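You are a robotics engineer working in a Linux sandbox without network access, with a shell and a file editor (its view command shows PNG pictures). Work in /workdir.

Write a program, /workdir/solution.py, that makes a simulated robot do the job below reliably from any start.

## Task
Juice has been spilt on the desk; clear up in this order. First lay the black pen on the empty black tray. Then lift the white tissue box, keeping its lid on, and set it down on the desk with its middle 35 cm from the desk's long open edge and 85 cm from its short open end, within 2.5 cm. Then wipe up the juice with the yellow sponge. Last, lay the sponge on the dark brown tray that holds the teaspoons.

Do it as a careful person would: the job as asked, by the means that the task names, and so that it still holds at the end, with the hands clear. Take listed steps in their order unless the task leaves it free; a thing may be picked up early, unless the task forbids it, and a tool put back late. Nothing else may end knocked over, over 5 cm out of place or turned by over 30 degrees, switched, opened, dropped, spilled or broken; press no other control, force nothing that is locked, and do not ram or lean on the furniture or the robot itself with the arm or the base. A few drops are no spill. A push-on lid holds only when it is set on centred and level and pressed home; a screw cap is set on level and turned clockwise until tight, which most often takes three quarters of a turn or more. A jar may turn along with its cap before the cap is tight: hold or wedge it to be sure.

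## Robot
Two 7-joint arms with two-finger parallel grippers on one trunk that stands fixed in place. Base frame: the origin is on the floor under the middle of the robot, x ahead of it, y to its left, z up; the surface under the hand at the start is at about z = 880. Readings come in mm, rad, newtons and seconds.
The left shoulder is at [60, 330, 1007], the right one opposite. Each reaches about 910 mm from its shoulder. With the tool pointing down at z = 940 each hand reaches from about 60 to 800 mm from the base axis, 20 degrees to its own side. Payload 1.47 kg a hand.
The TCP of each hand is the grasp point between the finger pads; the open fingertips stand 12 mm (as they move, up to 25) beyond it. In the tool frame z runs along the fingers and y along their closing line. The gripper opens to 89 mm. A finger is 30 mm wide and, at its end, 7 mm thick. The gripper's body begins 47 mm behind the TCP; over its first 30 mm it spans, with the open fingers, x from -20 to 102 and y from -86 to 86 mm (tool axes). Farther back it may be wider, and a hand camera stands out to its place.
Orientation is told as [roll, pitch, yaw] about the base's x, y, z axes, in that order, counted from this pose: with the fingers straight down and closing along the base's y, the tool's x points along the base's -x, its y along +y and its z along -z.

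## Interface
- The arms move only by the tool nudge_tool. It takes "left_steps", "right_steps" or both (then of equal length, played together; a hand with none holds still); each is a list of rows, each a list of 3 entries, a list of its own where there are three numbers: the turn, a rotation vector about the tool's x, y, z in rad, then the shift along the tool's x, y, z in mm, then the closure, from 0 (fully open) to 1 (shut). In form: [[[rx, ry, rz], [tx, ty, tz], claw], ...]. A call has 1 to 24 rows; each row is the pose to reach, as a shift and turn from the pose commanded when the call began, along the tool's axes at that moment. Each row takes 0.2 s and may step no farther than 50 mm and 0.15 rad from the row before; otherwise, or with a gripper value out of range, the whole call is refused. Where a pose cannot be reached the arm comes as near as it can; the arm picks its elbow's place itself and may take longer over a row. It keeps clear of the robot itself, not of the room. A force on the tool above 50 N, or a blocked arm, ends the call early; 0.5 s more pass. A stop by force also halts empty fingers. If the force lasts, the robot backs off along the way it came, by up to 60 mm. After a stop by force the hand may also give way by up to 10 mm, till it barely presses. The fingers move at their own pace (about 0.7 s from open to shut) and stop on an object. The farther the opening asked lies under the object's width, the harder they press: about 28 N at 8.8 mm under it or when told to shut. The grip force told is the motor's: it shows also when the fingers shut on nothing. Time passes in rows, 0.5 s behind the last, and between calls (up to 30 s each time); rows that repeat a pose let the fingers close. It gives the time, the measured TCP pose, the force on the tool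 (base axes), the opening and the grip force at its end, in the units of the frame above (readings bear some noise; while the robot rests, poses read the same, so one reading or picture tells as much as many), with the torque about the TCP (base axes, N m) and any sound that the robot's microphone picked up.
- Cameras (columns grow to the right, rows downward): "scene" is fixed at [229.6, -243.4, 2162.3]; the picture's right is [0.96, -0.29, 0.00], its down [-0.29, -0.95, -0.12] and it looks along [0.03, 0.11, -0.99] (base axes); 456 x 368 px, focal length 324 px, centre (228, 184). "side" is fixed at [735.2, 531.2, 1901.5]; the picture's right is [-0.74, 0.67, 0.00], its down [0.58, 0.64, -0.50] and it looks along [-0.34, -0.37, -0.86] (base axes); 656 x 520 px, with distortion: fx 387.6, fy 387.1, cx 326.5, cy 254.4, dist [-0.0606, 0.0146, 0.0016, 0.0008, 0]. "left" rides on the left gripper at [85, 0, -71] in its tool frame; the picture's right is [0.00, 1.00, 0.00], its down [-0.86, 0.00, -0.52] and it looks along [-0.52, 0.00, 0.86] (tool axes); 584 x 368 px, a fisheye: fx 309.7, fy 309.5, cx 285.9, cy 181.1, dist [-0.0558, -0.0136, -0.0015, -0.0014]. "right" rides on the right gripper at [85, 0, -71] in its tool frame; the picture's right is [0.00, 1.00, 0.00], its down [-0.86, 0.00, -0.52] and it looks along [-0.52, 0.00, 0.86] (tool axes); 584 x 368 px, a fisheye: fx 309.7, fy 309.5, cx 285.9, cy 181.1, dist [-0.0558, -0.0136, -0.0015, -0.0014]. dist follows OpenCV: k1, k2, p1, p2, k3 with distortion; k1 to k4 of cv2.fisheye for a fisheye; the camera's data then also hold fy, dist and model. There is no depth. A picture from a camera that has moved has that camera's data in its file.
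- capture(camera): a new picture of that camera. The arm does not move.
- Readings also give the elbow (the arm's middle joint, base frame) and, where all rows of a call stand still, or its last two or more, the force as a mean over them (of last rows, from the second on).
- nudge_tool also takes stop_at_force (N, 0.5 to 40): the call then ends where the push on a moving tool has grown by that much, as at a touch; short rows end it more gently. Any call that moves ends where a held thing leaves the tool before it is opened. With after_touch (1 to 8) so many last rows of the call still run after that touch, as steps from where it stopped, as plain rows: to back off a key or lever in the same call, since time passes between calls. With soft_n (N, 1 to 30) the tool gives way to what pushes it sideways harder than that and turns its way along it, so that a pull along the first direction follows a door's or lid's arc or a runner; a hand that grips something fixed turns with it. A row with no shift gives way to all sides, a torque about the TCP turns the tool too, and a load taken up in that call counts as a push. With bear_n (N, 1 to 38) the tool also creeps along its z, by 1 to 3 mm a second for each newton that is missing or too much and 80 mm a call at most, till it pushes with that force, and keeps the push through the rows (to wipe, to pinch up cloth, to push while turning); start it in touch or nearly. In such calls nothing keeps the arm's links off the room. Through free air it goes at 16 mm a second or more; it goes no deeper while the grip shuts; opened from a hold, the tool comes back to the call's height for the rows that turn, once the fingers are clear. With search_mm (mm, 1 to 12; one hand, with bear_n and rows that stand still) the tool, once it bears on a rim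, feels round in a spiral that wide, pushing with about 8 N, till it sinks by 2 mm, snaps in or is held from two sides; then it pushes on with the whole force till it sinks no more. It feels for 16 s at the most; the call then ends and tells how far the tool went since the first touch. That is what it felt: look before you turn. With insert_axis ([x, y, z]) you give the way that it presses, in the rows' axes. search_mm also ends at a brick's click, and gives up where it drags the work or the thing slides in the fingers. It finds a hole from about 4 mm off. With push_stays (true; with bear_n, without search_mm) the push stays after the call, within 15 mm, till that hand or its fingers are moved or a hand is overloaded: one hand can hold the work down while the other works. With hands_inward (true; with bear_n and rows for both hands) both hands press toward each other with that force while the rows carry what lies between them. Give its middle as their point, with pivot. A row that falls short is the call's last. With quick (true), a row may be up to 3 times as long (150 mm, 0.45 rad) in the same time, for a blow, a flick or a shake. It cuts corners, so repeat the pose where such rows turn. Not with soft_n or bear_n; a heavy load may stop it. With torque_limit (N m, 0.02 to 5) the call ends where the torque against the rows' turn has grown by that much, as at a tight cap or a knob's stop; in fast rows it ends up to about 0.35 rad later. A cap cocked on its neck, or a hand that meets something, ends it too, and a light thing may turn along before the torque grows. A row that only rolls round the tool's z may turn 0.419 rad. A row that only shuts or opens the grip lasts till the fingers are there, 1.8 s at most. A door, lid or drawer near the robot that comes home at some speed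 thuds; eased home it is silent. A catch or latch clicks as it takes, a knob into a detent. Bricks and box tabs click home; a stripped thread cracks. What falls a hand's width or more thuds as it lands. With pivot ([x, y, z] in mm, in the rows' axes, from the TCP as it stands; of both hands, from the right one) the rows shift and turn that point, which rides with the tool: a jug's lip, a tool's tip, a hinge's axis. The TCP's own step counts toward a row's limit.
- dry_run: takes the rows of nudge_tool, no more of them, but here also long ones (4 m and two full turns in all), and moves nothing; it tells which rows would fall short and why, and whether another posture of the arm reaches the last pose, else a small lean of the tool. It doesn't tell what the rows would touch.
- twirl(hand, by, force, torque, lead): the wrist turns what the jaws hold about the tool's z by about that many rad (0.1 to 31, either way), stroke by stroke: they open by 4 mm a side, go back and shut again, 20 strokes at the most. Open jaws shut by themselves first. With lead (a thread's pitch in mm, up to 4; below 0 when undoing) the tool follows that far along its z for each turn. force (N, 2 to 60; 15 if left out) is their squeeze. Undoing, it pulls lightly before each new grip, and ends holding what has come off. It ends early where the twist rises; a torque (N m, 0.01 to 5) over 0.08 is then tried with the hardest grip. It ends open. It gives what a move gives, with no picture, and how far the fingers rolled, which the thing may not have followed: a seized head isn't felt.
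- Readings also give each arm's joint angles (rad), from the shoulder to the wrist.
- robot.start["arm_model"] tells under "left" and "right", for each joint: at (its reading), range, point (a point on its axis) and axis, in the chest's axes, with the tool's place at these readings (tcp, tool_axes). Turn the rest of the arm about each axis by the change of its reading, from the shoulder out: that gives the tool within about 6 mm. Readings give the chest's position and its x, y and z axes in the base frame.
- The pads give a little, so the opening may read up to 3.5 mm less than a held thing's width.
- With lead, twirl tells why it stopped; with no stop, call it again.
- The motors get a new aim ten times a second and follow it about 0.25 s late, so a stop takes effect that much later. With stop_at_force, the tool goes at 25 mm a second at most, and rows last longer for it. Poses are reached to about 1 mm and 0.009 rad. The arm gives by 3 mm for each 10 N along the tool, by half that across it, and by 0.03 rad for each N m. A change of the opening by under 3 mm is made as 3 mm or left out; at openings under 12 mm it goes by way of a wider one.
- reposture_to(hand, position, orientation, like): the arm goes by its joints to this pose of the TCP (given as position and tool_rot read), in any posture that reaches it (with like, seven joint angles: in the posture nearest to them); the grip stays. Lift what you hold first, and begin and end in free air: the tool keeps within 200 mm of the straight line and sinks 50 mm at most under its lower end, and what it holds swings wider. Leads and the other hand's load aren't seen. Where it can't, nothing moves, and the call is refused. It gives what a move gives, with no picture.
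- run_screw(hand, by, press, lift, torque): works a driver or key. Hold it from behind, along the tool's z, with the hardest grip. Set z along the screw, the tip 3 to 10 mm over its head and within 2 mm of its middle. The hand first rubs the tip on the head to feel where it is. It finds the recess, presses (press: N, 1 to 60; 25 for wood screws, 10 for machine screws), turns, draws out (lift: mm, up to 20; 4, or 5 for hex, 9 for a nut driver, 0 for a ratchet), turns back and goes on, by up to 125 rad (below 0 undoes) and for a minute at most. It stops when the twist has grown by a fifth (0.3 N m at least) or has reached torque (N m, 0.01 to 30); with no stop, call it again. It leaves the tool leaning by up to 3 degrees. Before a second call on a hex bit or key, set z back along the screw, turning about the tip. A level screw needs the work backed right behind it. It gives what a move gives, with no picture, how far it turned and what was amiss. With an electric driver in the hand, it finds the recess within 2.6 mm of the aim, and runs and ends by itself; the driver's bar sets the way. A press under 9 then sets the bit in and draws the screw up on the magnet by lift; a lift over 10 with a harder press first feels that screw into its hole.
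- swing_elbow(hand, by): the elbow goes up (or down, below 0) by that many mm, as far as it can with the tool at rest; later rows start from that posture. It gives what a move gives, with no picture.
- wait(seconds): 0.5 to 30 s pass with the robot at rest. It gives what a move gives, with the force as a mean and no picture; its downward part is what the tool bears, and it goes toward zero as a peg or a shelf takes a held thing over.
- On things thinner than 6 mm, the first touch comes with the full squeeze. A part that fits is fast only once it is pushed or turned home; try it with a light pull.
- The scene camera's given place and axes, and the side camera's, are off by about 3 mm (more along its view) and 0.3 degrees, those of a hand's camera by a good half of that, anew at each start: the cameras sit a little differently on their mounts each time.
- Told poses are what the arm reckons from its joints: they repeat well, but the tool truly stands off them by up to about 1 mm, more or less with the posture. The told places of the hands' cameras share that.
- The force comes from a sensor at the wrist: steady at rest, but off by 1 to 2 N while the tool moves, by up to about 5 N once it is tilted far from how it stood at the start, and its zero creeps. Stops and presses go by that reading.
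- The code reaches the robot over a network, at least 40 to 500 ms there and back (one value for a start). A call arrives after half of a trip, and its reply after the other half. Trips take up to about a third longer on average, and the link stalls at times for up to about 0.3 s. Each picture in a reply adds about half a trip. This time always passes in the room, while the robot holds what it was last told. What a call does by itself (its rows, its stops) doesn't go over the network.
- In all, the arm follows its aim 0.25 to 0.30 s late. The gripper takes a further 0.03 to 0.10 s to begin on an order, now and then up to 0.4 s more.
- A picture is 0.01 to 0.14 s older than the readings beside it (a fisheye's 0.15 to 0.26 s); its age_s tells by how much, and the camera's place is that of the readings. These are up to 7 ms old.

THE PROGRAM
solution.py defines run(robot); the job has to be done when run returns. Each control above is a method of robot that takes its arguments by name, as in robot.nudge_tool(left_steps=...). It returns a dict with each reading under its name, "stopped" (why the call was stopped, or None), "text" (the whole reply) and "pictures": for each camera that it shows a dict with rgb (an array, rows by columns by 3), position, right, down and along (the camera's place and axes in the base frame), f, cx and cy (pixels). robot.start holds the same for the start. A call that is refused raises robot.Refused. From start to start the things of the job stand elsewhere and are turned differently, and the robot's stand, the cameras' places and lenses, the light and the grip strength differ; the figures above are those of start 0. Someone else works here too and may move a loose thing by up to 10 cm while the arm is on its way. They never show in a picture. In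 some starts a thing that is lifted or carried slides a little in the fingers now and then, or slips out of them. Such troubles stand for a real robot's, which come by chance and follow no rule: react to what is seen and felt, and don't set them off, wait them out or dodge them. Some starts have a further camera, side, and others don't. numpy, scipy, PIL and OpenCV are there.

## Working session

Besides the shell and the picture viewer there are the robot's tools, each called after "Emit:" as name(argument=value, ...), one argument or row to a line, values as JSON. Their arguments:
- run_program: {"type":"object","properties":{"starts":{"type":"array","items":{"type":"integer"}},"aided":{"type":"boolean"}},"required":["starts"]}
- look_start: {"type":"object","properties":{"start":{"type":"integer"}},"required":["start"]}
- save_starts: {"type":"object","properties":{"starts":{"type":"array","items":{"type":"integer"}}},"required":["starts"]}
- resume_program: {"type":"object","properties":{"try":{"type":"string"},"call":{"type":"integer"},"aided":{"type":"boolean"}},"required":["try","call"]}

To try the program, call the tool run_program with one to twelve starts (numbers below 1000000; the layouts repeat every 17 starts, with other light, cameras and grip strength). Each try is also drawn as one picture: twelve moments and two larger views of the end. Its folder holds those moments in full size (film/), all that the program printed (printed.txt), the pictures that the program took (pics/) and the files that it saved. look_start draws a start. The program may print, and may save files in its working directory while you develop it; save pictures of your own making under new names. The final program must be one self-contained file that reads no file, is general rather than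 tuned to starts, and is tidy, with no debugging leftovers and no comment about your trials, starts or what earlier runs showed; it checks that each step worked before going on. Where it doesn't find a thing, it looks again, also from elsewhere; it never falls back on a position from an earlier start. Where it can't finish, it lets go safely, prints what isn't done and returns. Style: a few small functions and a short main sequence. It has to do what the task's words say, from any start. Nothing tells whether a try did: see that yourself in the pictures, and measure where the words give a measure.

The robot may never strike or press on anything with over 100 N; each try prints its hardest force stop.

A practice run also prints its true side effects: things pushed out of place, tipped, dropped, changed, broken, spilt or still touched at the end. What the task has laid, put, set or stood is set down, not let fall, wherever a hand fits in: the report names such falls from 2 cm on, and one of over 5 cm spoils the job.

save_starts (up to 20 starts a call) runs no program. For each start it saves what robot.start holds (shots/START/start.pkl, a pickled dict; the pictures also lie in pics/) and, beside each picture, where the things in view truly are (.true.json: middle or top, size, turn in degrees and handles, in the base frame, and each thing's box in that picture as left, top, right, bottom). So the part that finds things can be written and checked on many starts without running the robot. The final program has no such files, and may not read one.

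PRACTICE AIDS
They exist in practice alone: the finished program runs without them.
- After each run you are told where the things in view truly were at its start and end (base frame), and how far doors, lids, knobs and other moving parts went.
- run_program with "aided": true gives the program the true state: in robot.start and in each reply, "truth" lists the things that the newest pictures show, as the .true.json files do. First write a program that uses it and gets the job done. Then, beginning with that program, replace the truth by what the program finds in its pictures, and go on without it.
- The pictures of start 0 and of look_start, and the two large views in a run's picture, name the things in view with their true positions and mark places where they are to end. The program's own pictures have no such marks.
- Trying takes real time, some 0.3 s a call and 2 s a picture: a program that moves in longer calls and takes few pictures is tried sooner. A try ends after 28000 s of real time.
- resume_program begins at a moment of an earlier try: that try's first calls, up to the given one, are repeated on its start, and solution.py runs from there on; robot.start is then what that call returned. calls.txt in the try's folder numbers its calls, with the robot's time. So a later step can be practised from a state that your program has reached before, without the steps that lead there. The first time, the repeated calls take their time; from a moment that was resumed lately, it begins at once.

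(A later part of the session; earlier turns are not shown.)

Emit:
run_program(
  starts=[1,2,3,4,5,6,7,8],
  aided=true,
)

```text
start 1: the program ran to its end; ended at 162 s after 90 calls; force stops 0; side effects: none; picture: runs/009_start1/film.png
truly, at the start (base frame, mm): pen middle [351.0, -161.0, 885.0], turned 83.0 degrees; black tray top [466.0, -502.0, 884.0], turned 27.0 degrees; tissue box middle [410.0, 0.0, 907.0], turned 180.0 degrees; desk top top [591.0, -78.0, 880.0], turned 180.0 degrees; sponge middle [400.0, 300.0, 895.0]; brown tray top [715.0, 240.0, 884.0], turned 180.0 degrees; tissue box lid middle [410.0, 0.0, 935.0], turned 180.0 degrees; tissue middle [410.0, 0.0, 930.0], its own corners [[505.0, 46.0, 930.0], [315.0, 46.0, 930.0], [315.0, -46.0, 930.0], [505.0, -46.0, 930.0]], 100% lying open; teaspoon middle [703.0, 240.0, 891.0], turned -90.0 degrees
truly, at the end (base frame, mm): pen middle [468.0, -502.0, 888.0], turned 69.0 degrees; black tray top [465.0, -502.0, 884.0], turned 27.0 degrees; tissue box middle [581.0, -138.0, 907.0], turned 180.0 degrees; desk top top [591.0, -78.0, 880.0], turned 180.0 degrees; sponge middle [626.0, 188.0, 899.0]; brown tray top [715.0, 240.0, 884.0], turned 180.0 degrees; tissue box lid middle [581.0, -138.0, 935.0], turned 180.0 degrees; tissue middle [581.0, -139.0, 930.0], its own corners [[676.0, -93.0, 930.0], [486.0, -93.0, 930.0], [486.0, -185.0, 930.0], [675.0, -185.0, 930.0]], 100% lying open; teaspoon middle [703.0, 240.0, 891.0], turned -90.0 degrees; tea tray middle [715.0, 240.0, 889.0], turned 180.0 degrees; teaspoon middle [735.0, 240.0, 891.0], turned -90.0 degrees
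truly, parts that move: kettle lid turns from 0 (shut) to 82 (open) degrees: -0 at the start, -0 to -0 on the way, -0 at the end; kettle switch turns from 0 (shut) to 14 (open) degrees: 0 at the start, 0 to 0 on the way, 0 at the end; socket switch turns from -7 (shut) to 7 (open) degrees: -7 at the start, -7 to -7 on the way, -7 at the end; spray bottle trigger turns from 0 (shut) to 20 (open) degrees: -0 at the start, -0 to -0 on the way, -0 at the end

start 2: the program ran to its end; ended at 170 s after 94 calls; force stops 0; side effects: none; picture: runs/009_start2/film.png
truly, at the start (base frame, mm): pen middle [284.0, -106.0, 885.0], turned -87.0 degrees; black tray top [352.0, -527.0, 884.0], turned 45.0 degrees; tissue box middle [360.0, 50.0, 907.0], turned 180.0 degrees; desk top top [541.0, -28.0, 880.0], turned 180.0 degrees; sponge middle [350.0, 350.0, 895.0]; brown tray top [665.0, 290.0, 884.0], turned 180.0 degrees; tissue box lid middle [360.0, 50.0, 935.0], turned 180.0 degrees; tissue middle [360.0, 50.0, 930.0], its own corners [[455.0, 96.0, 930.0], [265.0, 96.0, 930.0], [265.0, 4.0, 930.0], [455.0, 4.0, 930.0]], 100% lying open; teaspoon middle [653.0, 290.0, 891.0], turned -90.0 degrees; tea tray middle [665.0, 290.0, 889.0], turned 180.0 degrees; teaspoon middle [685.0, 290.0, 891.0], turned -90.0 degrees
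truly, at the end (base frame, mm): pen middle [349.0, -532.0, 889.0], turned -87.0 degrees; black tray top [352.0, -527.0, 884.0], turned 45.0 degrees; tissue box middle [531.0, -94.0, 907.0], turned 180.0 degrees; desk top top [541.0, -28.0, 880.0], turned 180.0 degrees; sponge middle [575.0, 231.0, 899.0]; brown tray top [665.0, 290.0, 884.0], turned 180.0 degrees; tissue box lid middle [531.0, -94.0, 935.0], turned 180.0 degrees; tissue middle [530.0, -94.0, 930.0], its own corners [[625.0, -49.0, 930.0], [436.0, -48.0, 930.0], [435.0, -140.0, 930.0], [625.0, -141.0, 930.0]], 100% lying open; teaspoon middle [653.0, 290.0, 891.0], turned -90.0 degrees; teaspoon middle [685.0, 290.0, 891.0], turned -90.0 degrees; tea tray middle [665.0, 290.0, 889.0], turned 180.0 degrees; tea stick middle [751.0, 355.0, 950.0], turned 180.0 degrees; coaster middle [710.0, 65.0, 883.0], turned -165.0 degrees; spray bottle trigger middle [843.0, -40.0, 1105.0], turned to -0.0 degrees (shut 0.0, open 20.0); sugar dish middle [765.0, 225.0, 906.0], turned 180.0 degrees; tea stick middle [772.0, 343.0, 950.0], turned 180.0 degrees
truly, parts that move: kettle lid turns from 0 (shut) to 82 (open) degrees: -0 at the start, -0 to -0 on the way, -0 at the end; kettle switch turns from 0 (shut) to 14 (open) degrees: 0 at the start, 0 to 0 on the way, 0 at the end; socket switch turns from -7 (shut) to 7 (open) degrees: -7 at the start, -7 to -7 on the way, -7 at the end; volume down key slides from 0 (shut) to 1 (open) mm: -0 at the start, -0 to -0 on the way, -0 at the end; volume up key slides from 0 (shut) to 1 (open) mm: -0 at the start, -0 to -0 on the way, -0 at the end; channel down key slides from 0 (shut) to 1 (open) mm: -0 at the start, -0 to -0 on the way, -0 at the end; channel up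 key slides from 0 (shut) to 1 (open) mm: -0 at the start, -0 to -0 on the way, -0 at the end; ok key slides from 0 (shut) to 1 (open) mm: -0 at the start, -0 to -0 on the way, -0 at the end

start 3: the program ran to its end; ended at 159 s after 87 calls; force stops 0; side effects: none; picture: runs/009_start3/film.png
truly, at the start (base frame, mm): pen middle [249.0, -174.0, 885.0], turned 74.0 degrees; black tray top [421.0, -539.0, 884.0], turned 7.0 degrees; tissue box middle [360.0, 0.0, 907.0], turned 180.0 degrees; desk top top [541.0, -78.0, 880.0], turned 180.0 degrees; sponge middle [350.0, 300.0, 895.0]; brown tray top [665.0, 240.0, 884.0], turned 180.0 degrees; tissue box lid middle [360.0, 0.0, 935.0], turned 180.0 degrees; tissue middle [360.0, 0.0, 930.0], its own corners [[455.0, 46.0, 930.0], [265.0, 46.0, 930.0], [265.0, -46.0, 930.0], [455.0, -46.0, 930.0]], 100% lying open; teaspoon middle [653.0, 240.0, 891.0], turned -90.0 degrees
truly, at the end (base frame, mm): pen middle [426.0, -535.0, 888.0], turned 71.0 degrees; black tray top [421.0, -539.0, 884.0], turned 7.0 degrees; tissue box middle [536.0, -136.0, 907.0], turned 180.0 degrees; desk top top [541.0, -78.0, 880.0], turned 180.0 degrees; sponge middle [572.0, 188.0, 899.0]; brown tray top [665.0, 240.0, 884.0], turned 180.0 degrees; tissue box lid middle [536.0, -136.0, 935.0], turned 180.0 degrees; tissue middle [535.0, -136.0, 930.0], its own corners [[630.0, -90.0, 930.0], [440.0, -90.0, 930.0], [440.0, -182.0, 930.0], [630.0, -182.0, 930.0]], 100% lying open; teaspoon middle [653.0, 240.0, 891.0], turned -90.0 degrees; tea tray middle [665.0, 240.0, 889.0], turned 180.0 degrees; teaspoon middle [685.0, 240.0, 891.0], turned -90.0 degrees; tea stick middle [751.0, 305.0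, 950.0], turned 180.0 degrees; tea stick middle [772.0, 293.0, 950.0], turned 180.0 degrees; tea stick middle [772.0, 317.0, 950.0], turned 180.0 degrees; sugar dish middle [765.0, 175.0, 906.0], turned 180.0 degrees; kettle lid middle [631.0, 564.0, 1095.0], turned to -0.0 degrees (shut 0.0, open 82.0)
truly, parts that move: kettle lid turns from 0 (shut) to 82 (open) degrees: -0 at the start, -0 to -0 on the way, -0 at the end; kettle switch turns from 0 (shut) to 14 (open) degrees: 0 at the start, 0 to 0 on the way, 0 at the end; socket switch turns from -7 (shut) to 7 (open) degrees: -7 at the start, -7 to -7 on the way, -7 at the end; middle drawer slides from 0 (shut) to 370 (open) mm: 0 at the start, 0 to 0 on the way, 0 at the end; spray bottle trigger turns from 0 (shut) to 20 (open) degrees: -0 at the start, -0 to -0 on the way, -0 at the end

start 4: the program ran to its end; ended at 170 s after 77 calls; force stops 0; side effects: none; picture: runs/009_start4/film.png
truly, at the start (base frame, mm): pen middle [295.0, -227.0, 885.0], turned 165.0 degrees; black tray top [313.0, -567.0, 884.0], turned -174.0 degrees; tissue box middle [360.0, 0.0, 907.0], turned 180.0 degrees; desk top top [541.0, -78.0, 880.0], turned 180.0 degrees; sponge middle [350.0, 300.0, 895.0]; brown tray top [665.0, 240.0, 884.0], turned 180.0 degrees; tissue box lid middle [360.0, 0.0, 935.0], turned 180.0 degrees; tissue middle [360.0, 0.0, 930.0], its own corners [[455.0, 46.0, 930.0], [265.0, 46.0, 930.0], [265.0, -46.0, 930.0], [455.0, -46.0, 930.0]], 100% lying open; teaspoon middle [653.0, 240.0, 891.0], turned -90.0 degrees; tea tray middle [665.0, 240.0, 889.0], turned 180.0 degrees; teaspoon middle [685.0, 240.0, 891.0], turned -90.0 degrees
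truly, at the end (base frame, mm): pen middle [309.0, -573.0, 889.0], turned 164.0 degrees; black tray top [313.0, -567.0, 884.0], turned -174.0 degrees; tissue box middle [540.0, -135.0, 907.0], turned -180.0 degrees; desk top top [541.0, -78.0, 880.0], turned 180.0 degrees; sponge middle [572.0, 185.0, 899.0]; brown tray top [665.0, 240.0, 884.0], turned 180.0 degrees; tissue box lid middle [540.0, -135.0, 935.0], turned -180.0 degrees; tissue middle [539.0, -137.0, 930.0], its own corners [[634.0, -90.0, 930.0], [444.0, -91.0, 930.0], [444.0, -183.0, 930.0], [634.0, -182.0, 930.0]], 100% lying open; teaspoon middle [653.0, 240.0, 891.0], turned -90.0 degrees; tea tray middle [665.0, 240.0, 889.0], turned 180.0 degrees; teaspoon middle [685.0, 240.0, 891.0], turned -90.0 degrees; tea stick middle [751.0, 305.0, 950.0], turned 180.0 degrees; tea stick middle [772.0, 293.0, 950.0], turned 180.0 degrees; tea stick middle [772.0, 317.0, 950.0], turned 180.0 degrees; sugar dish middle [765.0, 175.0, 906.0], turned 180.0 degrees; kettle lid middle [631.0, 564.0, 1095.0], turned to -0.0 degrees (shut 0.0, open 82.0)
truly, parts that move: kettle lid turns from 0 (shut) to 82 (open) degrees: -0 at the start, -0 to -0 on the way, -0 at the end; kettle switch turns from 0 (shut) to 14 (open) degrees: 0 at the start, 0 to 0 on the way, 0 at the end; socket switch turns from -7 (shut) to 7 (open) degrees: -7 at the start, -7 to -7 on the way, -7 at the end; volume down key slides from 0 (shut) to 1 (open) mm: -0 at the start, -0 to -0 on the way, -0 at the end; ok key slides from 0 (shut) to 1 (open) mm: -0 at the start, -0 to -0 on the way, -0 at the end; spray bottle trigger turns from 0 (shut) to 20 (open) degrees: -0 at the start, -0 to -0 on the way, -0 at the end

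start 5: the program ran to its end; ended at 172 s after 77 calls; force stops 0; side effects: none; picture: runs/009_start5/film.png
truly, at the start (base frame, mm): pen middle [269.0, -148.0, 885.0], turned 128.0 degrees; black tray top [443.0, -520.0, 884.0], turned -105.0 degrees; tissue box middle [360.0, 0.0, 907.0], turned 180.0 degrees; desk top top [541.0, -78.0, 880.0], turned 180.0 degrees; sponge middle [350.0, 300.0, 895.0]; brown tray top [665.0, 240.0, 884.0], turned 180.0 degrees; tissue box lid middle [360.0, 0.0, 935.0], turned 180.0 degrees; tissue middle [360.0, 0.0, 930.0], its own corners [[455.0, 46.0, 930.0], [265.0, 46.0, 930.0], [265.0, -46.0, 930.0], [455.0, -46.0, 930.0]], 100% lying open; teaspoon middle [653.0, 240.0, 891.0], turned -90.0 degrees; tea tray middle [665.0, 240.0, 889.0], turned 180.0 degrees; teaspoon middle [685.0, 240.0, 891.0], turned -90.0 degrees; kettle switch middle [534.0, 512.0, 918.0], turned to 0.0 degrees (shut 0.0, open 14.0); coaster middle [710.0, 15.0, 883.0], turned -165.0 degrees
truly, at the end (base frame, mm): pen middle [450.0, -515.0, 889.0], turned 127.0 degrees; black tray top [452.0, -514.0, 884.0], turned -105.0 degrees; tissue box middle [537.0, -142.0, 907.0], turned 180.0 degrees; desk top top [541.0, -78.0, 880.0], turned 180.0 degrees; sponge middle [573.0, 202.0, 899.0]; brown tray top [665.0, 240.0, 884.0], turned 180.0 degrees; tissue box lid middle [537.0, -142.0, 935.0], turned 180.0 degrees; tissue middle [537.0, -143.0, 930.0], its own corners [[632.0, -97.0, 930.0], [442.0, -97.0, 930.0], [442.0, -189.0, 930.0], [631.0, -189.0, 930.0]], 100% lying open; teaspoon middle [653.0, 240.0, 891.0], turned -90.0 degrees; tea tray middle [665.0, 240.0, 889.0], turned 180.0 degrees; teaspoon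 middle [685.0, 240.0, 891.0], turned -90.0 degrees; tea stick middle [751.0, 305.0, 950.0], turned 180.0 degrees; tea stick middle [772.0, 293.0, 950.0], turned 180.0 degrees; tea stick middle [772.0, 317.0, 950.0], turned 180.0 degrees; sugar dish middle [765.0, 175.0, 906.0], turned 180.0 degrees; kettle lid middle [631.0, 564.0, 1095.0], turned to -0.0 degrees (shut 0.0, open 82.0)
truly, parts that move: kettle switch turns from 0 (shut) to 14 (open) degrees: 0 at the start, 0 to 0 on the way, 0 at the end; kettle lid turns from 0 (shut) to 82 (open) degrees: -0 at the start, -0 to -0 on the way, -0 at the end; socket switch turns from -7 (shut) to 7 (open) degrees: -7 at the start, -7 to -7 on the way, -7 at the end; channel down key slides from 0 (shut) to 1 (open) mm: -0 at the start, -0 to -0 on the way, -0 at the end; spray bottle trigger turns from 0 (shut) to 20 (open) degrees: -0 at the start, -0 to -0 on the way, -0 at the end

start 6: the program ran to its end; ended at 161 s after 89 calls; force stops 0; side effects: none; picture: runs/009_start6/film.png
truly, at the start (base frame, mm): pen middle [290.0, -226.0, 885.0], turned 48.0 degrees; black tray top [482.0, -641.0, 884.0], turned -168.0 degrees; tissue box middle [410.0, -50.0, 907.0], turned 180.0 degrees; desk top top [591.0, -128.0, 880.0], turned 180.0 degrees; sponge middle [400.0, 250.0, 895.0]; brown tray top [715.0, 190.0, 884.0], turned 180.0 degrees; tissue box lid middle [410.0, -50.0, 935.0], turned 180.0 degrees; tissue middle [410.0, -50.0, 930.0], its own corners [[505.0, -4.0, 930.0], [315.0, -4.0, 930.0], [315.0, -96.0, 930.0], [505.0, -96.0, 930.0]], 100% lying open; teaspoon middle [703.0, 190.0, 891.0], turned -90.0 degrees; tea tray middle [715.0, 190.0, 889.0], turned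 180.0 degrees
truly, at the end (base frame, mm): pen middle [486.0, -636.0, 889.0], turned 47.0 degrees; black tray top [482.0, -641.0, 884.0], turned -168.0 degrees; tissue box middle [590.0, -183.0, 907.0], turned -180.0 degrees; desk top top [591.0, -128.0, 880.0], turned 180.0 degrees; sponge middle [624.0, 142.0, 899.0]; brown tray top [715.0, 190.0, 884.0], turned 180.0 degrees; tissue box lid middle [590.0, -183.0, 935.0], turned -180.0 degrees; tissue middle [589.0, -184.0, 930.0], its own corners [[684.0, -138.0, 930.0], [494.0, -138.0, 930.0], [494.0, -230.0, 930.0], [684.0, -230.0, 930.0]], 100% lying open; teaspoon middle [703.0, 190.0, 891.0], turned -90.0 degrees; kettle lid middle [681.0, 514.0, 1095.0], turned to -0.0 degrees (shut 0.0, open 82.0); tea tray middle [715.0, 190.0, 889.0], turned 180.0 degrees; teaspoon middle [735.0, 190.0, 891.0], turned -90.0 degrees; tea stick middle [801.0, 255.0, 950.0], turned 180.0 degrees
truly, parts that move: kettle lid turns from 0 (shut) to 82 (open) degrees: -0 at the start, -0 to -0 on the way, -0 at the end; kettle switch turns from 0 (shut) to 14 (open) degrees: 0 at the start, 0 to 0 on the way, 0 at the end; socket switch turns from -7 (shut) to 7 (open) degrees: -7 at the start, -7 to -7 on the way, -7 at the end; spray bottle trigger turns from 0 (shut) to 20 (open) degrees: -0 at the start, -0 to -0 on the way, -0 at the end

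start 7: the program ran to its end; ended at 135 s after 75 calls; force stops 0; side effects: none; picture: runs/009_start7/film.png
truly, at the start (base frame, mm): pen middle [297.0, -54.0, 885.0], turned -25.0 degrees; black tray top [399.0, -459.0, 884.0], turned 84.0 degrees; tissue box middle [360.0, 100.0, 907.0], turned 180.0 degrees; desk top top [541.0, 22.0, 880.0], turned 180.0 degrees; sponge middle [350.0, 400.0, 895.0]; brown tray top [665.0, 340.0, 884.0], turned 180.0 degrees; tissue box lid middle [360.0, 100.0, 935.0], turned 180.0 degrees; tissue middle [360.0, 100.0, 930.0], its own corners [[455.0, 146.0, 930.0], [265.0, 146.0, 930.0], [265.0, 54.0, 930.0], [455.0, 54.0, 930.0]], 100% lying open; lid middle [750.0, -320.0, 1090.0], turned 180.0 degrees; coaster middle [710.0, 115.0, 883.0], turned -165.0 degrees
truly, at the end (base frame, mm): pen middle [402.0, -466.0, 889.0], turned -28.0 degrees; black tray top [399.0, -459.0, 884.0], turned 84.0 degrees; tissue box middle [535.0, -36.0, 907.0], turned -180.0 degrees; desk top top [541.0, 22.0, 880.0], turned 180.0 degrees; sponge middle [573.0, 273.0, 899.0]; brown tray top [665.0, 340.0, 884.0], turned 180.0 degrees; tissue box lid middle [535.0, -36.0, 935.0], turned -180.0 degrees; tissue middle [534.0, -37.0, 930.0], its own corners [[629.0, 10.0, 930.0], [439.0, 9.0, 930.0], [439.0, -83.0, 930.0], [629.0, -82.0, 930.0]], 100% lying open; spray bottle trigger middle [843.0, 10.0, 1105.0], turned to -0.0 degrees (shut 0.0, open 20.0); teaspoon middle [653.0, 340.0, 891.0], turned -90.0 degrees; coaster middle [710.0, 115.0, 883.0], turned -165.0 degrees; teaspoon middle [685.0, 340.0, 891.0], turned -90.0 degrees; tea tray middle [665.0, 340.0, 889.0], turned 180.0 degrees
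truly, parts that move: kettle lid turns from 0 (shut) to 82 (open) degrees: -0 at the start, -0 to -0 on the way, -0 at the end; socket switch turns from -7 (shut) to 7 (open) degrees: -7 at the start, -7 to -7 on the way, -7 at the end; kettle switch turns from 0 (shut) to 14 (open) degrees: 0 at the start, 0 to 0 on the way, 0 at the end; spray bottle trigger turns from 0 (shut) to 20 (open) degrees: -0 at the start, -0 to -0 on the way, -0 at the end

start 8: the program ran to its end; ended at 150 s after 74 calls; force stops 0; side effects: none; picture: runs/009_start8/film.png
truly, at the start (base frame, mm): pen middle [253.0, -133.0, 885.0], turned 142.0 degrees; black tray top [299.0, -368.0, 884.0], turned 92.0 degrees; tissue box middle [360.0, 0.0, 907.0], turned 180.0 degrees; desk top top [541.0, -77.0, 880.0], turned -180.0 degrees; sponge middle [350.0, 300.0, 895.0]; brown tray top [665.0, 240.0, 884.0], turned 180.0 degrees; tissue box lid middle [360.0, 0.0, 935.0], turned 180.0 degrees; tissue middle [360.0, 0.0, 930.0], its own corners [[455.0, 46.0, 930.0], [265.0, 46.0, 930.0], [265.0, -46.0, 930.0], [455.0, -46.0, 930.0]], 100% lying open; serving tray middle [299.0, -368.0, 889.0], turned 92.0 degrees; teaspoon middle [653.0, 240.0, 891.0], turned -90.0 degrees; tea tray middle [665.0, 240.0, 889.0], turned 180.0 degrees; teaspoon middle [685.0, 240.0, 891.0], turned -90.0 degrees
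truly, at the end (base frame, mm): pen middle [296.0, -361.0, 888.0], turned 140.0 degrees; black tray top [301.0, -366.0, 884.0], turned 92.0 degrees; tissue box middle [537.0, -137.0, 907.0], turned 180.0 degrees; desk top top [541.0, -77.0, 880.0], turned -180.0 degrees; sponge middle [571.0, 190.0, 899.0]; brown tray top [665.0, 240.0, 884.0], turned -180.0 degrees; tissue box lid middle [537.0, -137.0, 935.0], turned 180.0 degrees; tissue middle [536.0, -138.0, 930.0], its own corners [[632.0, -93.0, 930.0], [442.0, -91.0, 930.0], [441.0, -183.0, 930.0], [631.0, -185.0, 930.0]], 100% lying open; teaspoon middle [653.0, 240.0, 891.0], turned -90.0 degrees; tea tray middle [665.0, 240.0, 889.0], turned -180.0 degrees; teaspoon middle [685.0, 240.0, 891.0], turned -90.0 degrees; tea stick middle [751.0, 305.0, 950.0], turned 180.0 degrees; serving tray middle [301.0, -366.0, 889.0], turned 92.0 degrees; tea stick middle [772.0, 293.0, 950.0], turned 180.0 degrees; tea stick middle [772.0, 317.0, 950.0], turned 180.0 degrees; sugar dish middle [765.0, 175.0, 906.0], turned -180.0 degrees
truly, parts that move: kettle lid turns from 0 (shut) to 82 (open) degrees: -0 at the start, -0 to -0 on the way, -0 at the end; kettle switch turns from 0 (shut) to 14 (open) degrees: 0 at the start, 0 to 0 on the way, 0 at the end; channel down key slides from 0 (shut) to 1 (open) mm: -0 at the start, -0 to -0 on the way, -0 at the end; volume down key slides from 0 (shut) to 1 (open) mm: -0 at the start, -0 to -0 on the way, -0 at the end; channel up key slides from 0 (shut) to 1 (open) mm: -0 at the start, -0 to -0 on the way, -0 at the end; volume up key slides from 0 (shut) to 1 (open) mm: -0 at the start, -0 to -0 on the way, -0 at the end
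```

```bash
cd /workdir && for s in 5 8; do echo == $s; grep -v capture runs/009_start$s/trace.txt | cut -c1-200 | head -44; done
```

```text
== 5
1 t2.4 go_high L [370.0, 339.8, 1245.5] 25,15 F[0.0, 0.6, -0.7] w88.8/0.0 e1303 R [369.9, -299.5, 1244.8] -15,15 F[0.1, -0.2, -0.2] w88.8/0.0 e1297 
       find_corner [185.2, 708.0, 0.0] score [345.81   1.34] 
       find [444.9, -528.2, 75.0] score 0.99 black tray true [443.0, -520.0, 884.0] -105.0
       find [270.6, -155.7, 128.0] score 0.71 pen true [269.0, -148.0, 885.0] 128.0
5 t8.7 put_pen_on_tray/pick_pen/close_in R [269.3, -156.6, 1030.7] -52,0 F[0.1, -0.7, 0.5] w40.5/0.1 e1260 
       find [269.7, -154.5, 128.0] score 0.73 pen true [269.0, -148.0, 885.0] 128.0
7 t11.3 put_pen_on_tray/pick_pen/close_in R [268.9, -154.4, 955.1] -52,0 F[-0.1, -0.7, 0.1] w40.5/0.2 e1264 
       find [270.5, -155.7, 127.0] score 0.72 pen true [269.0, -148.0, 885.0] 128.0
9 t13.4 put_pen_on_tray/pick_pen/close_in R [271.1, -155.7, 955.1] -53,0 F[0.2, -0.4, 0.3] w40.5/0.0 e1263 
10 t17.8 put_pen_on_tray/pick_pen/feel_down/level R [271.1, -155.4, 904.3] -53,0 F[0.0, -0.6, 0.8] w40.5/0.0 e1272 stopped in row 16 (right hand): touch
11 t19.0 put_pen_on_tray/pick_pen/level R [270.8, -155.6, 906.6] -53,0 F[0.1, -0.5, 0.1] w40.5/0.1 e1271 
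12 t20.8 put_pen_on_tray/pick_pen/grip R [270.9, -155.5, 906.4] -53,0 F[0.0, -0.5, 0.0] w9.9/28.1 e1272 
13 t23.1 put_pen_on_tray/lay_pen/level R [270.8, -156.2, 946.0] -53,0 F[0.0, -0.5, 0.0] w9.9/27.8 e1264 
14 t28.9 put_pen_on_tray/lay_pen R [437.9, -512.9, 946.7] -53,0 F[-0.2, -0.6, -0.1] w9.9/28.1 e1290 
15 t30.4 put_pen_on_tray/lay_pen R [445.3, -528.5, 947.0] -53,0 F[-0.5, -0.1, 0.1] w9.9/27.9 e1293 
16 t33.9 put_pen_on_tray/lay_pen/feel_down/level R [445.0, -528.1, 908.9] -53,0 F[-0.1, -0.5, 2.4] w9.9/28.1 e1296 
17 t35.6 put_pen_on_tray/lay_pen/let_go/grip R [445.1, -528.3, 908.5] -53,0 F[-0.6, -0.6, 2.8] w34.9/0.1 e1296 
18 t38.0 put_pen_on_tray/lay_pen/let_go/level R [444.3, -527.9, 1009.1] -53,0 F[0.1, -0.5, -0.1] w34.9/0.0 e1290 
20 t40.1 put_pen_on_tray/locate/search/go_high R [445.0, -528.3, 1030.3] -53,0 F[0.0, -0.3, 0.7] w34.9/0.2 e1290 
21 t43.3 put_pen_on_tray/locate/search/go_high R [371.3, -299.8, 1245.9] -15,15 F[-0.1, -0.9, 0.2] w88.8/0.2 e1300 
       find [453.5, -519.8, 75.0] score 0.99 black tray true [452.0, -514.0, 884.0] -105.0
23 t46.9 move_box/locate/search/go_high R [328.8, -110.3, 1245.6] -10,15 F[0.2, -0.5, 0.1] w88.8/0.1 e1303 
       find [362.9, -1.9, 0.0] score 0.94 tissue box true [360.0, 0.0, 907.0] 180.0
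25 t52.6 move_box/shift_box L [363.5, 101.5, 1029.9] 90,45 F[-0.8, 1.7, -1.0] w88.8/0.0 e1282 R [363.1, -105.5, 1030.2] -90,45 F[-0.2, -0.4, 0.4] w88.8/0.0 e1271 
       find [364.4, -6.4, 0.0] score 0.92 tissue box true [360.0, 0.0, 907.0] 180.0
       find [359.4, 3.6, 0.0] score 0.92 tissue box true [360.0, 0.0, 907.0] 180.0
28 t55.8 move_box/shift_box L [361.2, 102.0, 974.9] 90,45 F[-0.8, 1.4, -1.2] w88.8/0.0 e1287 R [361.2, -103.9, 974.7] -89,45 F[-0.6, 0.2, 0.2] w88.8/0.0 e1278 
       find [358.9, 3.1, 0.0] score 0.9 tissue box true [360.0, 0.0, 907.0] 180.0
       find [359.5, 1.8, 179.0] score 0.87 tissue box true [360.0, 0.0, 907.0] 180.0
31 t58.7 move_box/shift_box L [360.0, 92.6, 975.0] 90,45 F[-1.0, 1.5, -1.5] w88.8/0.2 e1290 R [359.1, -88.9, 974.9] -91,45 F[-0.3, 0.0, -0.1] w88.8/0.0 e1280 
32 t63.5 move_box/shift_box L [360.1, 93.5, 906.5] 89,45 F[-0.8, 1.5, -0.9] w88.8/0.1 e1299 R [357.9, -88.6, 906.7] -90,45 F[-0.3, -0.3, 0.3] w88.8/0.0 e1292 
33 t65.5 move_box/shift_box L [360.0, 76.6, 907.5] 89,45 F[-0.9, 1.4, -1.1] w88.8/0.1 e1302 R [359.1, -71.4, 907.3] -90,45 F[-0.4, -1.2, -0.4] w88.8/0.6 e1294 
34 t68.2 move_box/shift_box/carry_box L [362.3, 76.0, 907.5] 90,45 F[-1.2, 21.9, 0.0] w89.2/0.2 e1301 R [360.9, -69.7, 907.5] -91,45 F[-1.4, -21.5, 2.1] w89.2/1.4 e1295 
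35 t71.0 move_box/shift_box/carry_box L [361.1, 76.3, 946.0] 90,45 F[0.0, 22.4, -2.3] w89.2/0.6 e1297 R [360.9, -69.6, 946.1] -90,45 F[-1.5, -21.4, -1.4] w89.2/0.4 e1288 
36 t73.9 move_box/shift_box/carry_box L [420.9, 28.6, 945.2] 90,45 F[-0.9, 21.3, -2.6] w89.2/0.6 e1304 R [419.9, -117.2, 946.6] -90,45 F[-0.4, -20.2, -1.2] w89.2/1.0 e1296 
37 t76.8 move_box/shift_box/carry_box L [481.3, -20.6, 945.4] 90,45 F[-1.6, 22.2, -2.8] w89.2/1.2 e1292 R [479.8, -166.0, 947.5] -90,45 F[0.1, -21.1, -0.8] w89.2/1.5 e1302 
38 t79.5 move_box/shift_box/carry_box L [539.1, -69.5, 945.6] 90,45 F[-2.6, 22.4, -2.6] w89.2/0.7 e1267 R [536.9, -214.8, 947.6] -91,45 F[0.9, -21.1, -1.1] w89.6/2.0 e1287 
39 t82.8 move_box/shift_box/carry_box L [541.0, -69.6, 907.8] 89,45 F[-3.1, 23.5, 0.9] w89.2/1.1 e1256 R [538.1, -215.2, 907.6] -91,45 F[1.1, -22.2, -0.1] w89.6/2.5 e1278 
40 t85.1 move_box/shift_box L [534.5, -65.0, 908.2] 89,45 F[-0.7, 1.6, -1.2] w88.8/0.1 e1260 R [534.2, -218.1, 905.7] -91,45 F[-0.2, -0.1, 0.2] w88.8/0.0 e1276 
41 t87.2 move_box/shift_box L [541.9, -49.3, 907.2] 89,45 F[-0.6, 1.0, -1.2] w88.8/0.1 e1259 R [537.8, -235.9, 907.6] -91,45 F[-0.1, -0.5, -0.4] w88.8/0.0 e1275 
42 t89.7 move_box/shift_box L [540.4, -39.2, 1030.5] 89,45 F[-0.9, 1.2, -1.3] w88.8/0.0 e1284 R [537.4, -245.0, 1030.3] -91,45 F[-0.3, -0.4, -0.3] w88.8/0.1 e1297 
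       find [536.2, -147.2, 0.0] score 0.92 tissue box true [537.0, -142.0, 907.0] 180.0
       find [537.0, -138.3, 0.0] score 0.92 tissue box true [537.0, -142.0, 907.0] 180.0
45 t96.3 go_high R [369.5, -299.6, 1244.6] -15,15 F[0.2, 0.0, 0.0] w88.8/0.1 e1301 
== 8
1 t2.3 go_high L [369.9, 339.8, 1245.0] 25,15 F[0.2, -0.3, 0.0] w88.7/0.0 e1299 R [369.9, -300.0, 1245.1] -15,15 F[-0.1, -0.2, -0.1] w88.7/0.0 e1302 
       find_corner [184.9, 712.8, 0.0] score [330.34   1.32] 
       find [295.0, -370.2, 92.0] score 0.99 black tray true [299.0, -368.0, 884.0] 92.0
       find [252.7, -139.3, 143.0] score 0.77 pen true [253.0, -133.0, 885.0] 142.0
5 t7.7 put_pen_on_tray/pick_pen/close_in R [251.9, -139.9, 1029.3] -37,0 F[-0.1, -0.2, -0.2] w39.7/0.0 e1259 
       find [252.4, -137.2, 142.0] score 0.76 pen true [253.0, -133.0, 885.0] 142.0
7 t9.7 put_pen_on_tray/pick_pen/close_in R [252.2, -136.9, 955.4] -38,0 F[0.0, 0.1, 0.0] w39.7/0.1 e1264 
       find [255.7, -137.9, 142.0] score 0.77 pen true [253.0, -133.0, 885.0] 142.0
9 t11.3 put_pen_on_tray/pick_pen/close_in R [256.8, -138.7, 955.3] -38,0 F[0.3, 0.2, 0.1] w39.7/0.1 e1267 
10 t15.6 put_pen_on_tray/pick_pen/feel_down/level R [256.3, -138.0, 904.3] -38,0 F[-0.1, -0.3, 0.8] w40.0/0.0 e1273 stopped in row 17 (right hand): touch
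11 t16.7 put_pen_on_tray/pick_pen/level R [256.4, -138.2, 906.5] -38,0 F[0.4, -0.1, -0.1] w39.7/0.1 e1273 
12 t18.2 put_pen_on_tray/pick_pen/grip R [256.5, -138.1, 906.5] -38,0 F[-0.1, -0.6, 0.0] w11.5/28.2 e1275 
13 t20.2 put_pen_on_tray/lay_pen/level R [256.3, -138.4, 945.9] -38,0 F[0.1, -0.1, -0.2] w11.5/28.0 e1266 
14 t24.1 put_pen_on_tray/lay_pen R [294.6, -370.2, 946.1] -38,0 F[0.1, -0.1, 0.0] w11.5/27.6 e1205 
15 t27.4 put_pen_on_tray/lay_pen/feel_down/level R [295.2, -370.4, 910.1] -38,0 F[0.0, 0.2, 1.9] w11.5/28.1 e1212 
16 t28.4 put_pen_on_tray/lay_pen/let_go/grip R [294.9, -370.3, 908.9] -38,0 F[0.1, -0.5, 0.1] w35.3/0.0 e1212 
17 t30.7 put_pen_on_tray/lay_pen/let_go/level R [294.3, -370.3, 1010.4] -38,0 F[-0.2, 0.0, 0.0] w35.3/0.1 e1206 
19 t34.6 put_pen_on_tray/locate/search/go_high R [371.3, -301.3, 1244.8] -15,15 F[0.0, -0.4, -0.3] w88.7/0.0 e1302 
       find [296.4, -369.4, 92.0] score 0.99 black tray true [301.0, -366.0, 884.0] 92.0
21 t37.7 move_box/locate/search/go_high R [329.9, -109.8, 1245.7] -10,15 F[0.0, -0.1, 0.3] w88.7/0.0 e1302 
       find [357.8, 0.1, 0.0] score 0.94 tissue box true [360.0, 0.0, 907.0] 180.0
23 t43.7 move_box/shift_box L [357.9, 103.2, 1029.6] 90,45 F[0.1, 0.1, 0.0] w88.7/0.0 e1273 R [357.9, -101.8, 1030.3] -90,45 F[-0.4, -0.2, 0.1] w88.7/0.0 e1273 
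       find [362.3, -1.4, 0.0] score 0.91 tissue box true [360.0, 0.0, 907.0] 180.0
       find [362.3, 7.1, 0.0] score 0.92 tissue box true [360.0, 0.0, 907.0] 180.0
26 t46.3 move_box/shift_box L [362.0, 106.4, 975.0] 90,45 F[-0.1, -0.3, -1.0] w88.7/0.1 e1282 R [362.3, -99.9, 975.1] -90,45 F[-0.1, 0.2, 0.2] w88.7/0.1 e1284 
       find [356.8, 7.3, 0.0] score 0.9 tissue box true [360.0, 0.0, 907.0] 180.0
       find [361.4, 4.5, 179.0] score 0.85 tissue box true [360.0, 0.0, 907.0] 180.0
29 t48.6 move_box/shift_box L [360.2, 96.7, 975.0] 89,45 F[0.0, 0.0, 0.1] w88.7/0.1 e1284 R [358.5, -84.5, 974.9] -90,45 F[-0.5, 0.3, -0.1] w88.7/0.0 e1285 
30 t53.2 move_box/shift_box L [359.9, 96.8, 906.7] 89,45 F[-0.1, 0.3, 0.3] w88.7/0.1 e1296 R [358.3, -85.7, 906.6] -90,45 F[0.4, -0.3, 0.2] w88.7/0.0 e1297 
31 t55.0 move_box/shift_box L [360.2, 79.8, 907.7] 90,45 F[0.0, 0.3, -0.4] w88.7/0.0 e1297 R [358.6, -67.9, 907.2] -90,45 F[0.4, -0.8, 0.1] w88.7/0.0 e1299 
32 t57.5 move_box/shift_box/carry_box L [362.1, 78.4, 907.4] 90,45 F[-0.4, 21.6, 2.7] w89.3/0.0 e1299 R [360.2, -67.0, 906.9] -91,45 F[-1.0, -21.3, 1.1] w89.3/0.6 e1300 
33 t60.1 move_box/shift_box/carry_box L [362.2, 78.6, 945.5] 90,45 F[0.0, 21.8, -1.7] w89.3/0.7 e1293 R [359.7, -66.8, 945.9] -91,45 F[-0.2, -21.6, -0.9] w89.3/0.5 e1294 
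34 t62.8 move_box/shift_box/carry_box L [421.8, 31.2, 944.7] 90,45 F[0.2, 20.8, -1.7] w89.3/0.9 e1303 R [418.9, -113.9, 946.9] -91,45 F[-0.1, -20.5, -0.7] w89.6/1.8 e1301 
35 t65.5 move_box/shift_box/carry_box L [481.7, -16.8, 945.0] 90,45 F[-0.6, 23.0, -2.0] w89.3/0.7 e1292 R [478.6, -161.8, 948.3] -91,45 F[0.3, -22.5, -0.7] w89.6/1.7 e1302 
36 t68.0 move_box/shift_box/carry_box L [539.9, -65.6, 945.0] 90,45 F[-0.9, 21.5, -2.0] w89.3/0.9 e1265 R [536.5, -210.5, 947.7] -91,45 F[1.1, -21.0, 0.2] w89.9/2.4 e1290 
37 t71.0 move_box/shift_box/carry_box L [539.9, -66.4, 907.6] 90,45 F[-2.0, 22.3, 3.0] w89.6/1.3 e1256 R [536.7, -210.8, 907.0] -91,45 F[2.1, -22.2, 0.1] w89.9/2.7 e1283 
38 t72.9 move_box/shift_box L [534.1, -62.2, 908.3] 89,45 F[0.3, 0.1, 0.0] w88.7/0.0 e1258 R [532.9, -213.6, 907.7] -91,45 F[-0.2, 0.3, 0.2] w88.7/0.0 e1281 stopped in row 6 (right hand): the held thi
39 t74.8 move_box/shift_box L [540.2, -45.1, 907.2] 89,45 F[0.0, 0.3, 0.1] w88.7/0.0 e1259 R [536.6, -231.6, 907.6] -92,45 F[0.2, 0.1, 0.3] w88.7/0.0 e1280 
40 t77.0 move_box/shift_box L [540.5, -35.6, 1031.1] 89,45 F[0.6, 0.1, -0.2] w88.7/0.1 e1283 R [535.1, -240.9, 1030.0] -91,45 F[0.2, -0.3, 0.0] w88.7/0.1 e1298 
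       find [534.9, -139.8, 0.0] score 0.93 tissue box true [537.0, -137.0, 907.0] 180.0
       find [539.8, -130.2, 0.0] score 0.93 tissue box true [537.0, -137.0, 907.0] 180.0
43 t82.8 go_high R [370.8, -301.5, 1244.9] -15,15 F[0.1, 0.0, 0.3] w88.7/0.1 e1303 
44 t85.9 search/go_high L [480.0, 170.1, 1244.6] 90,15 F[0.2, -0.1, 0.5] w88.7/0.1 e1299 
       find [669.9, 240.5, 0.0] score 0.82 brown tray true [665.0, 240.0, 884.0] 180.0
```

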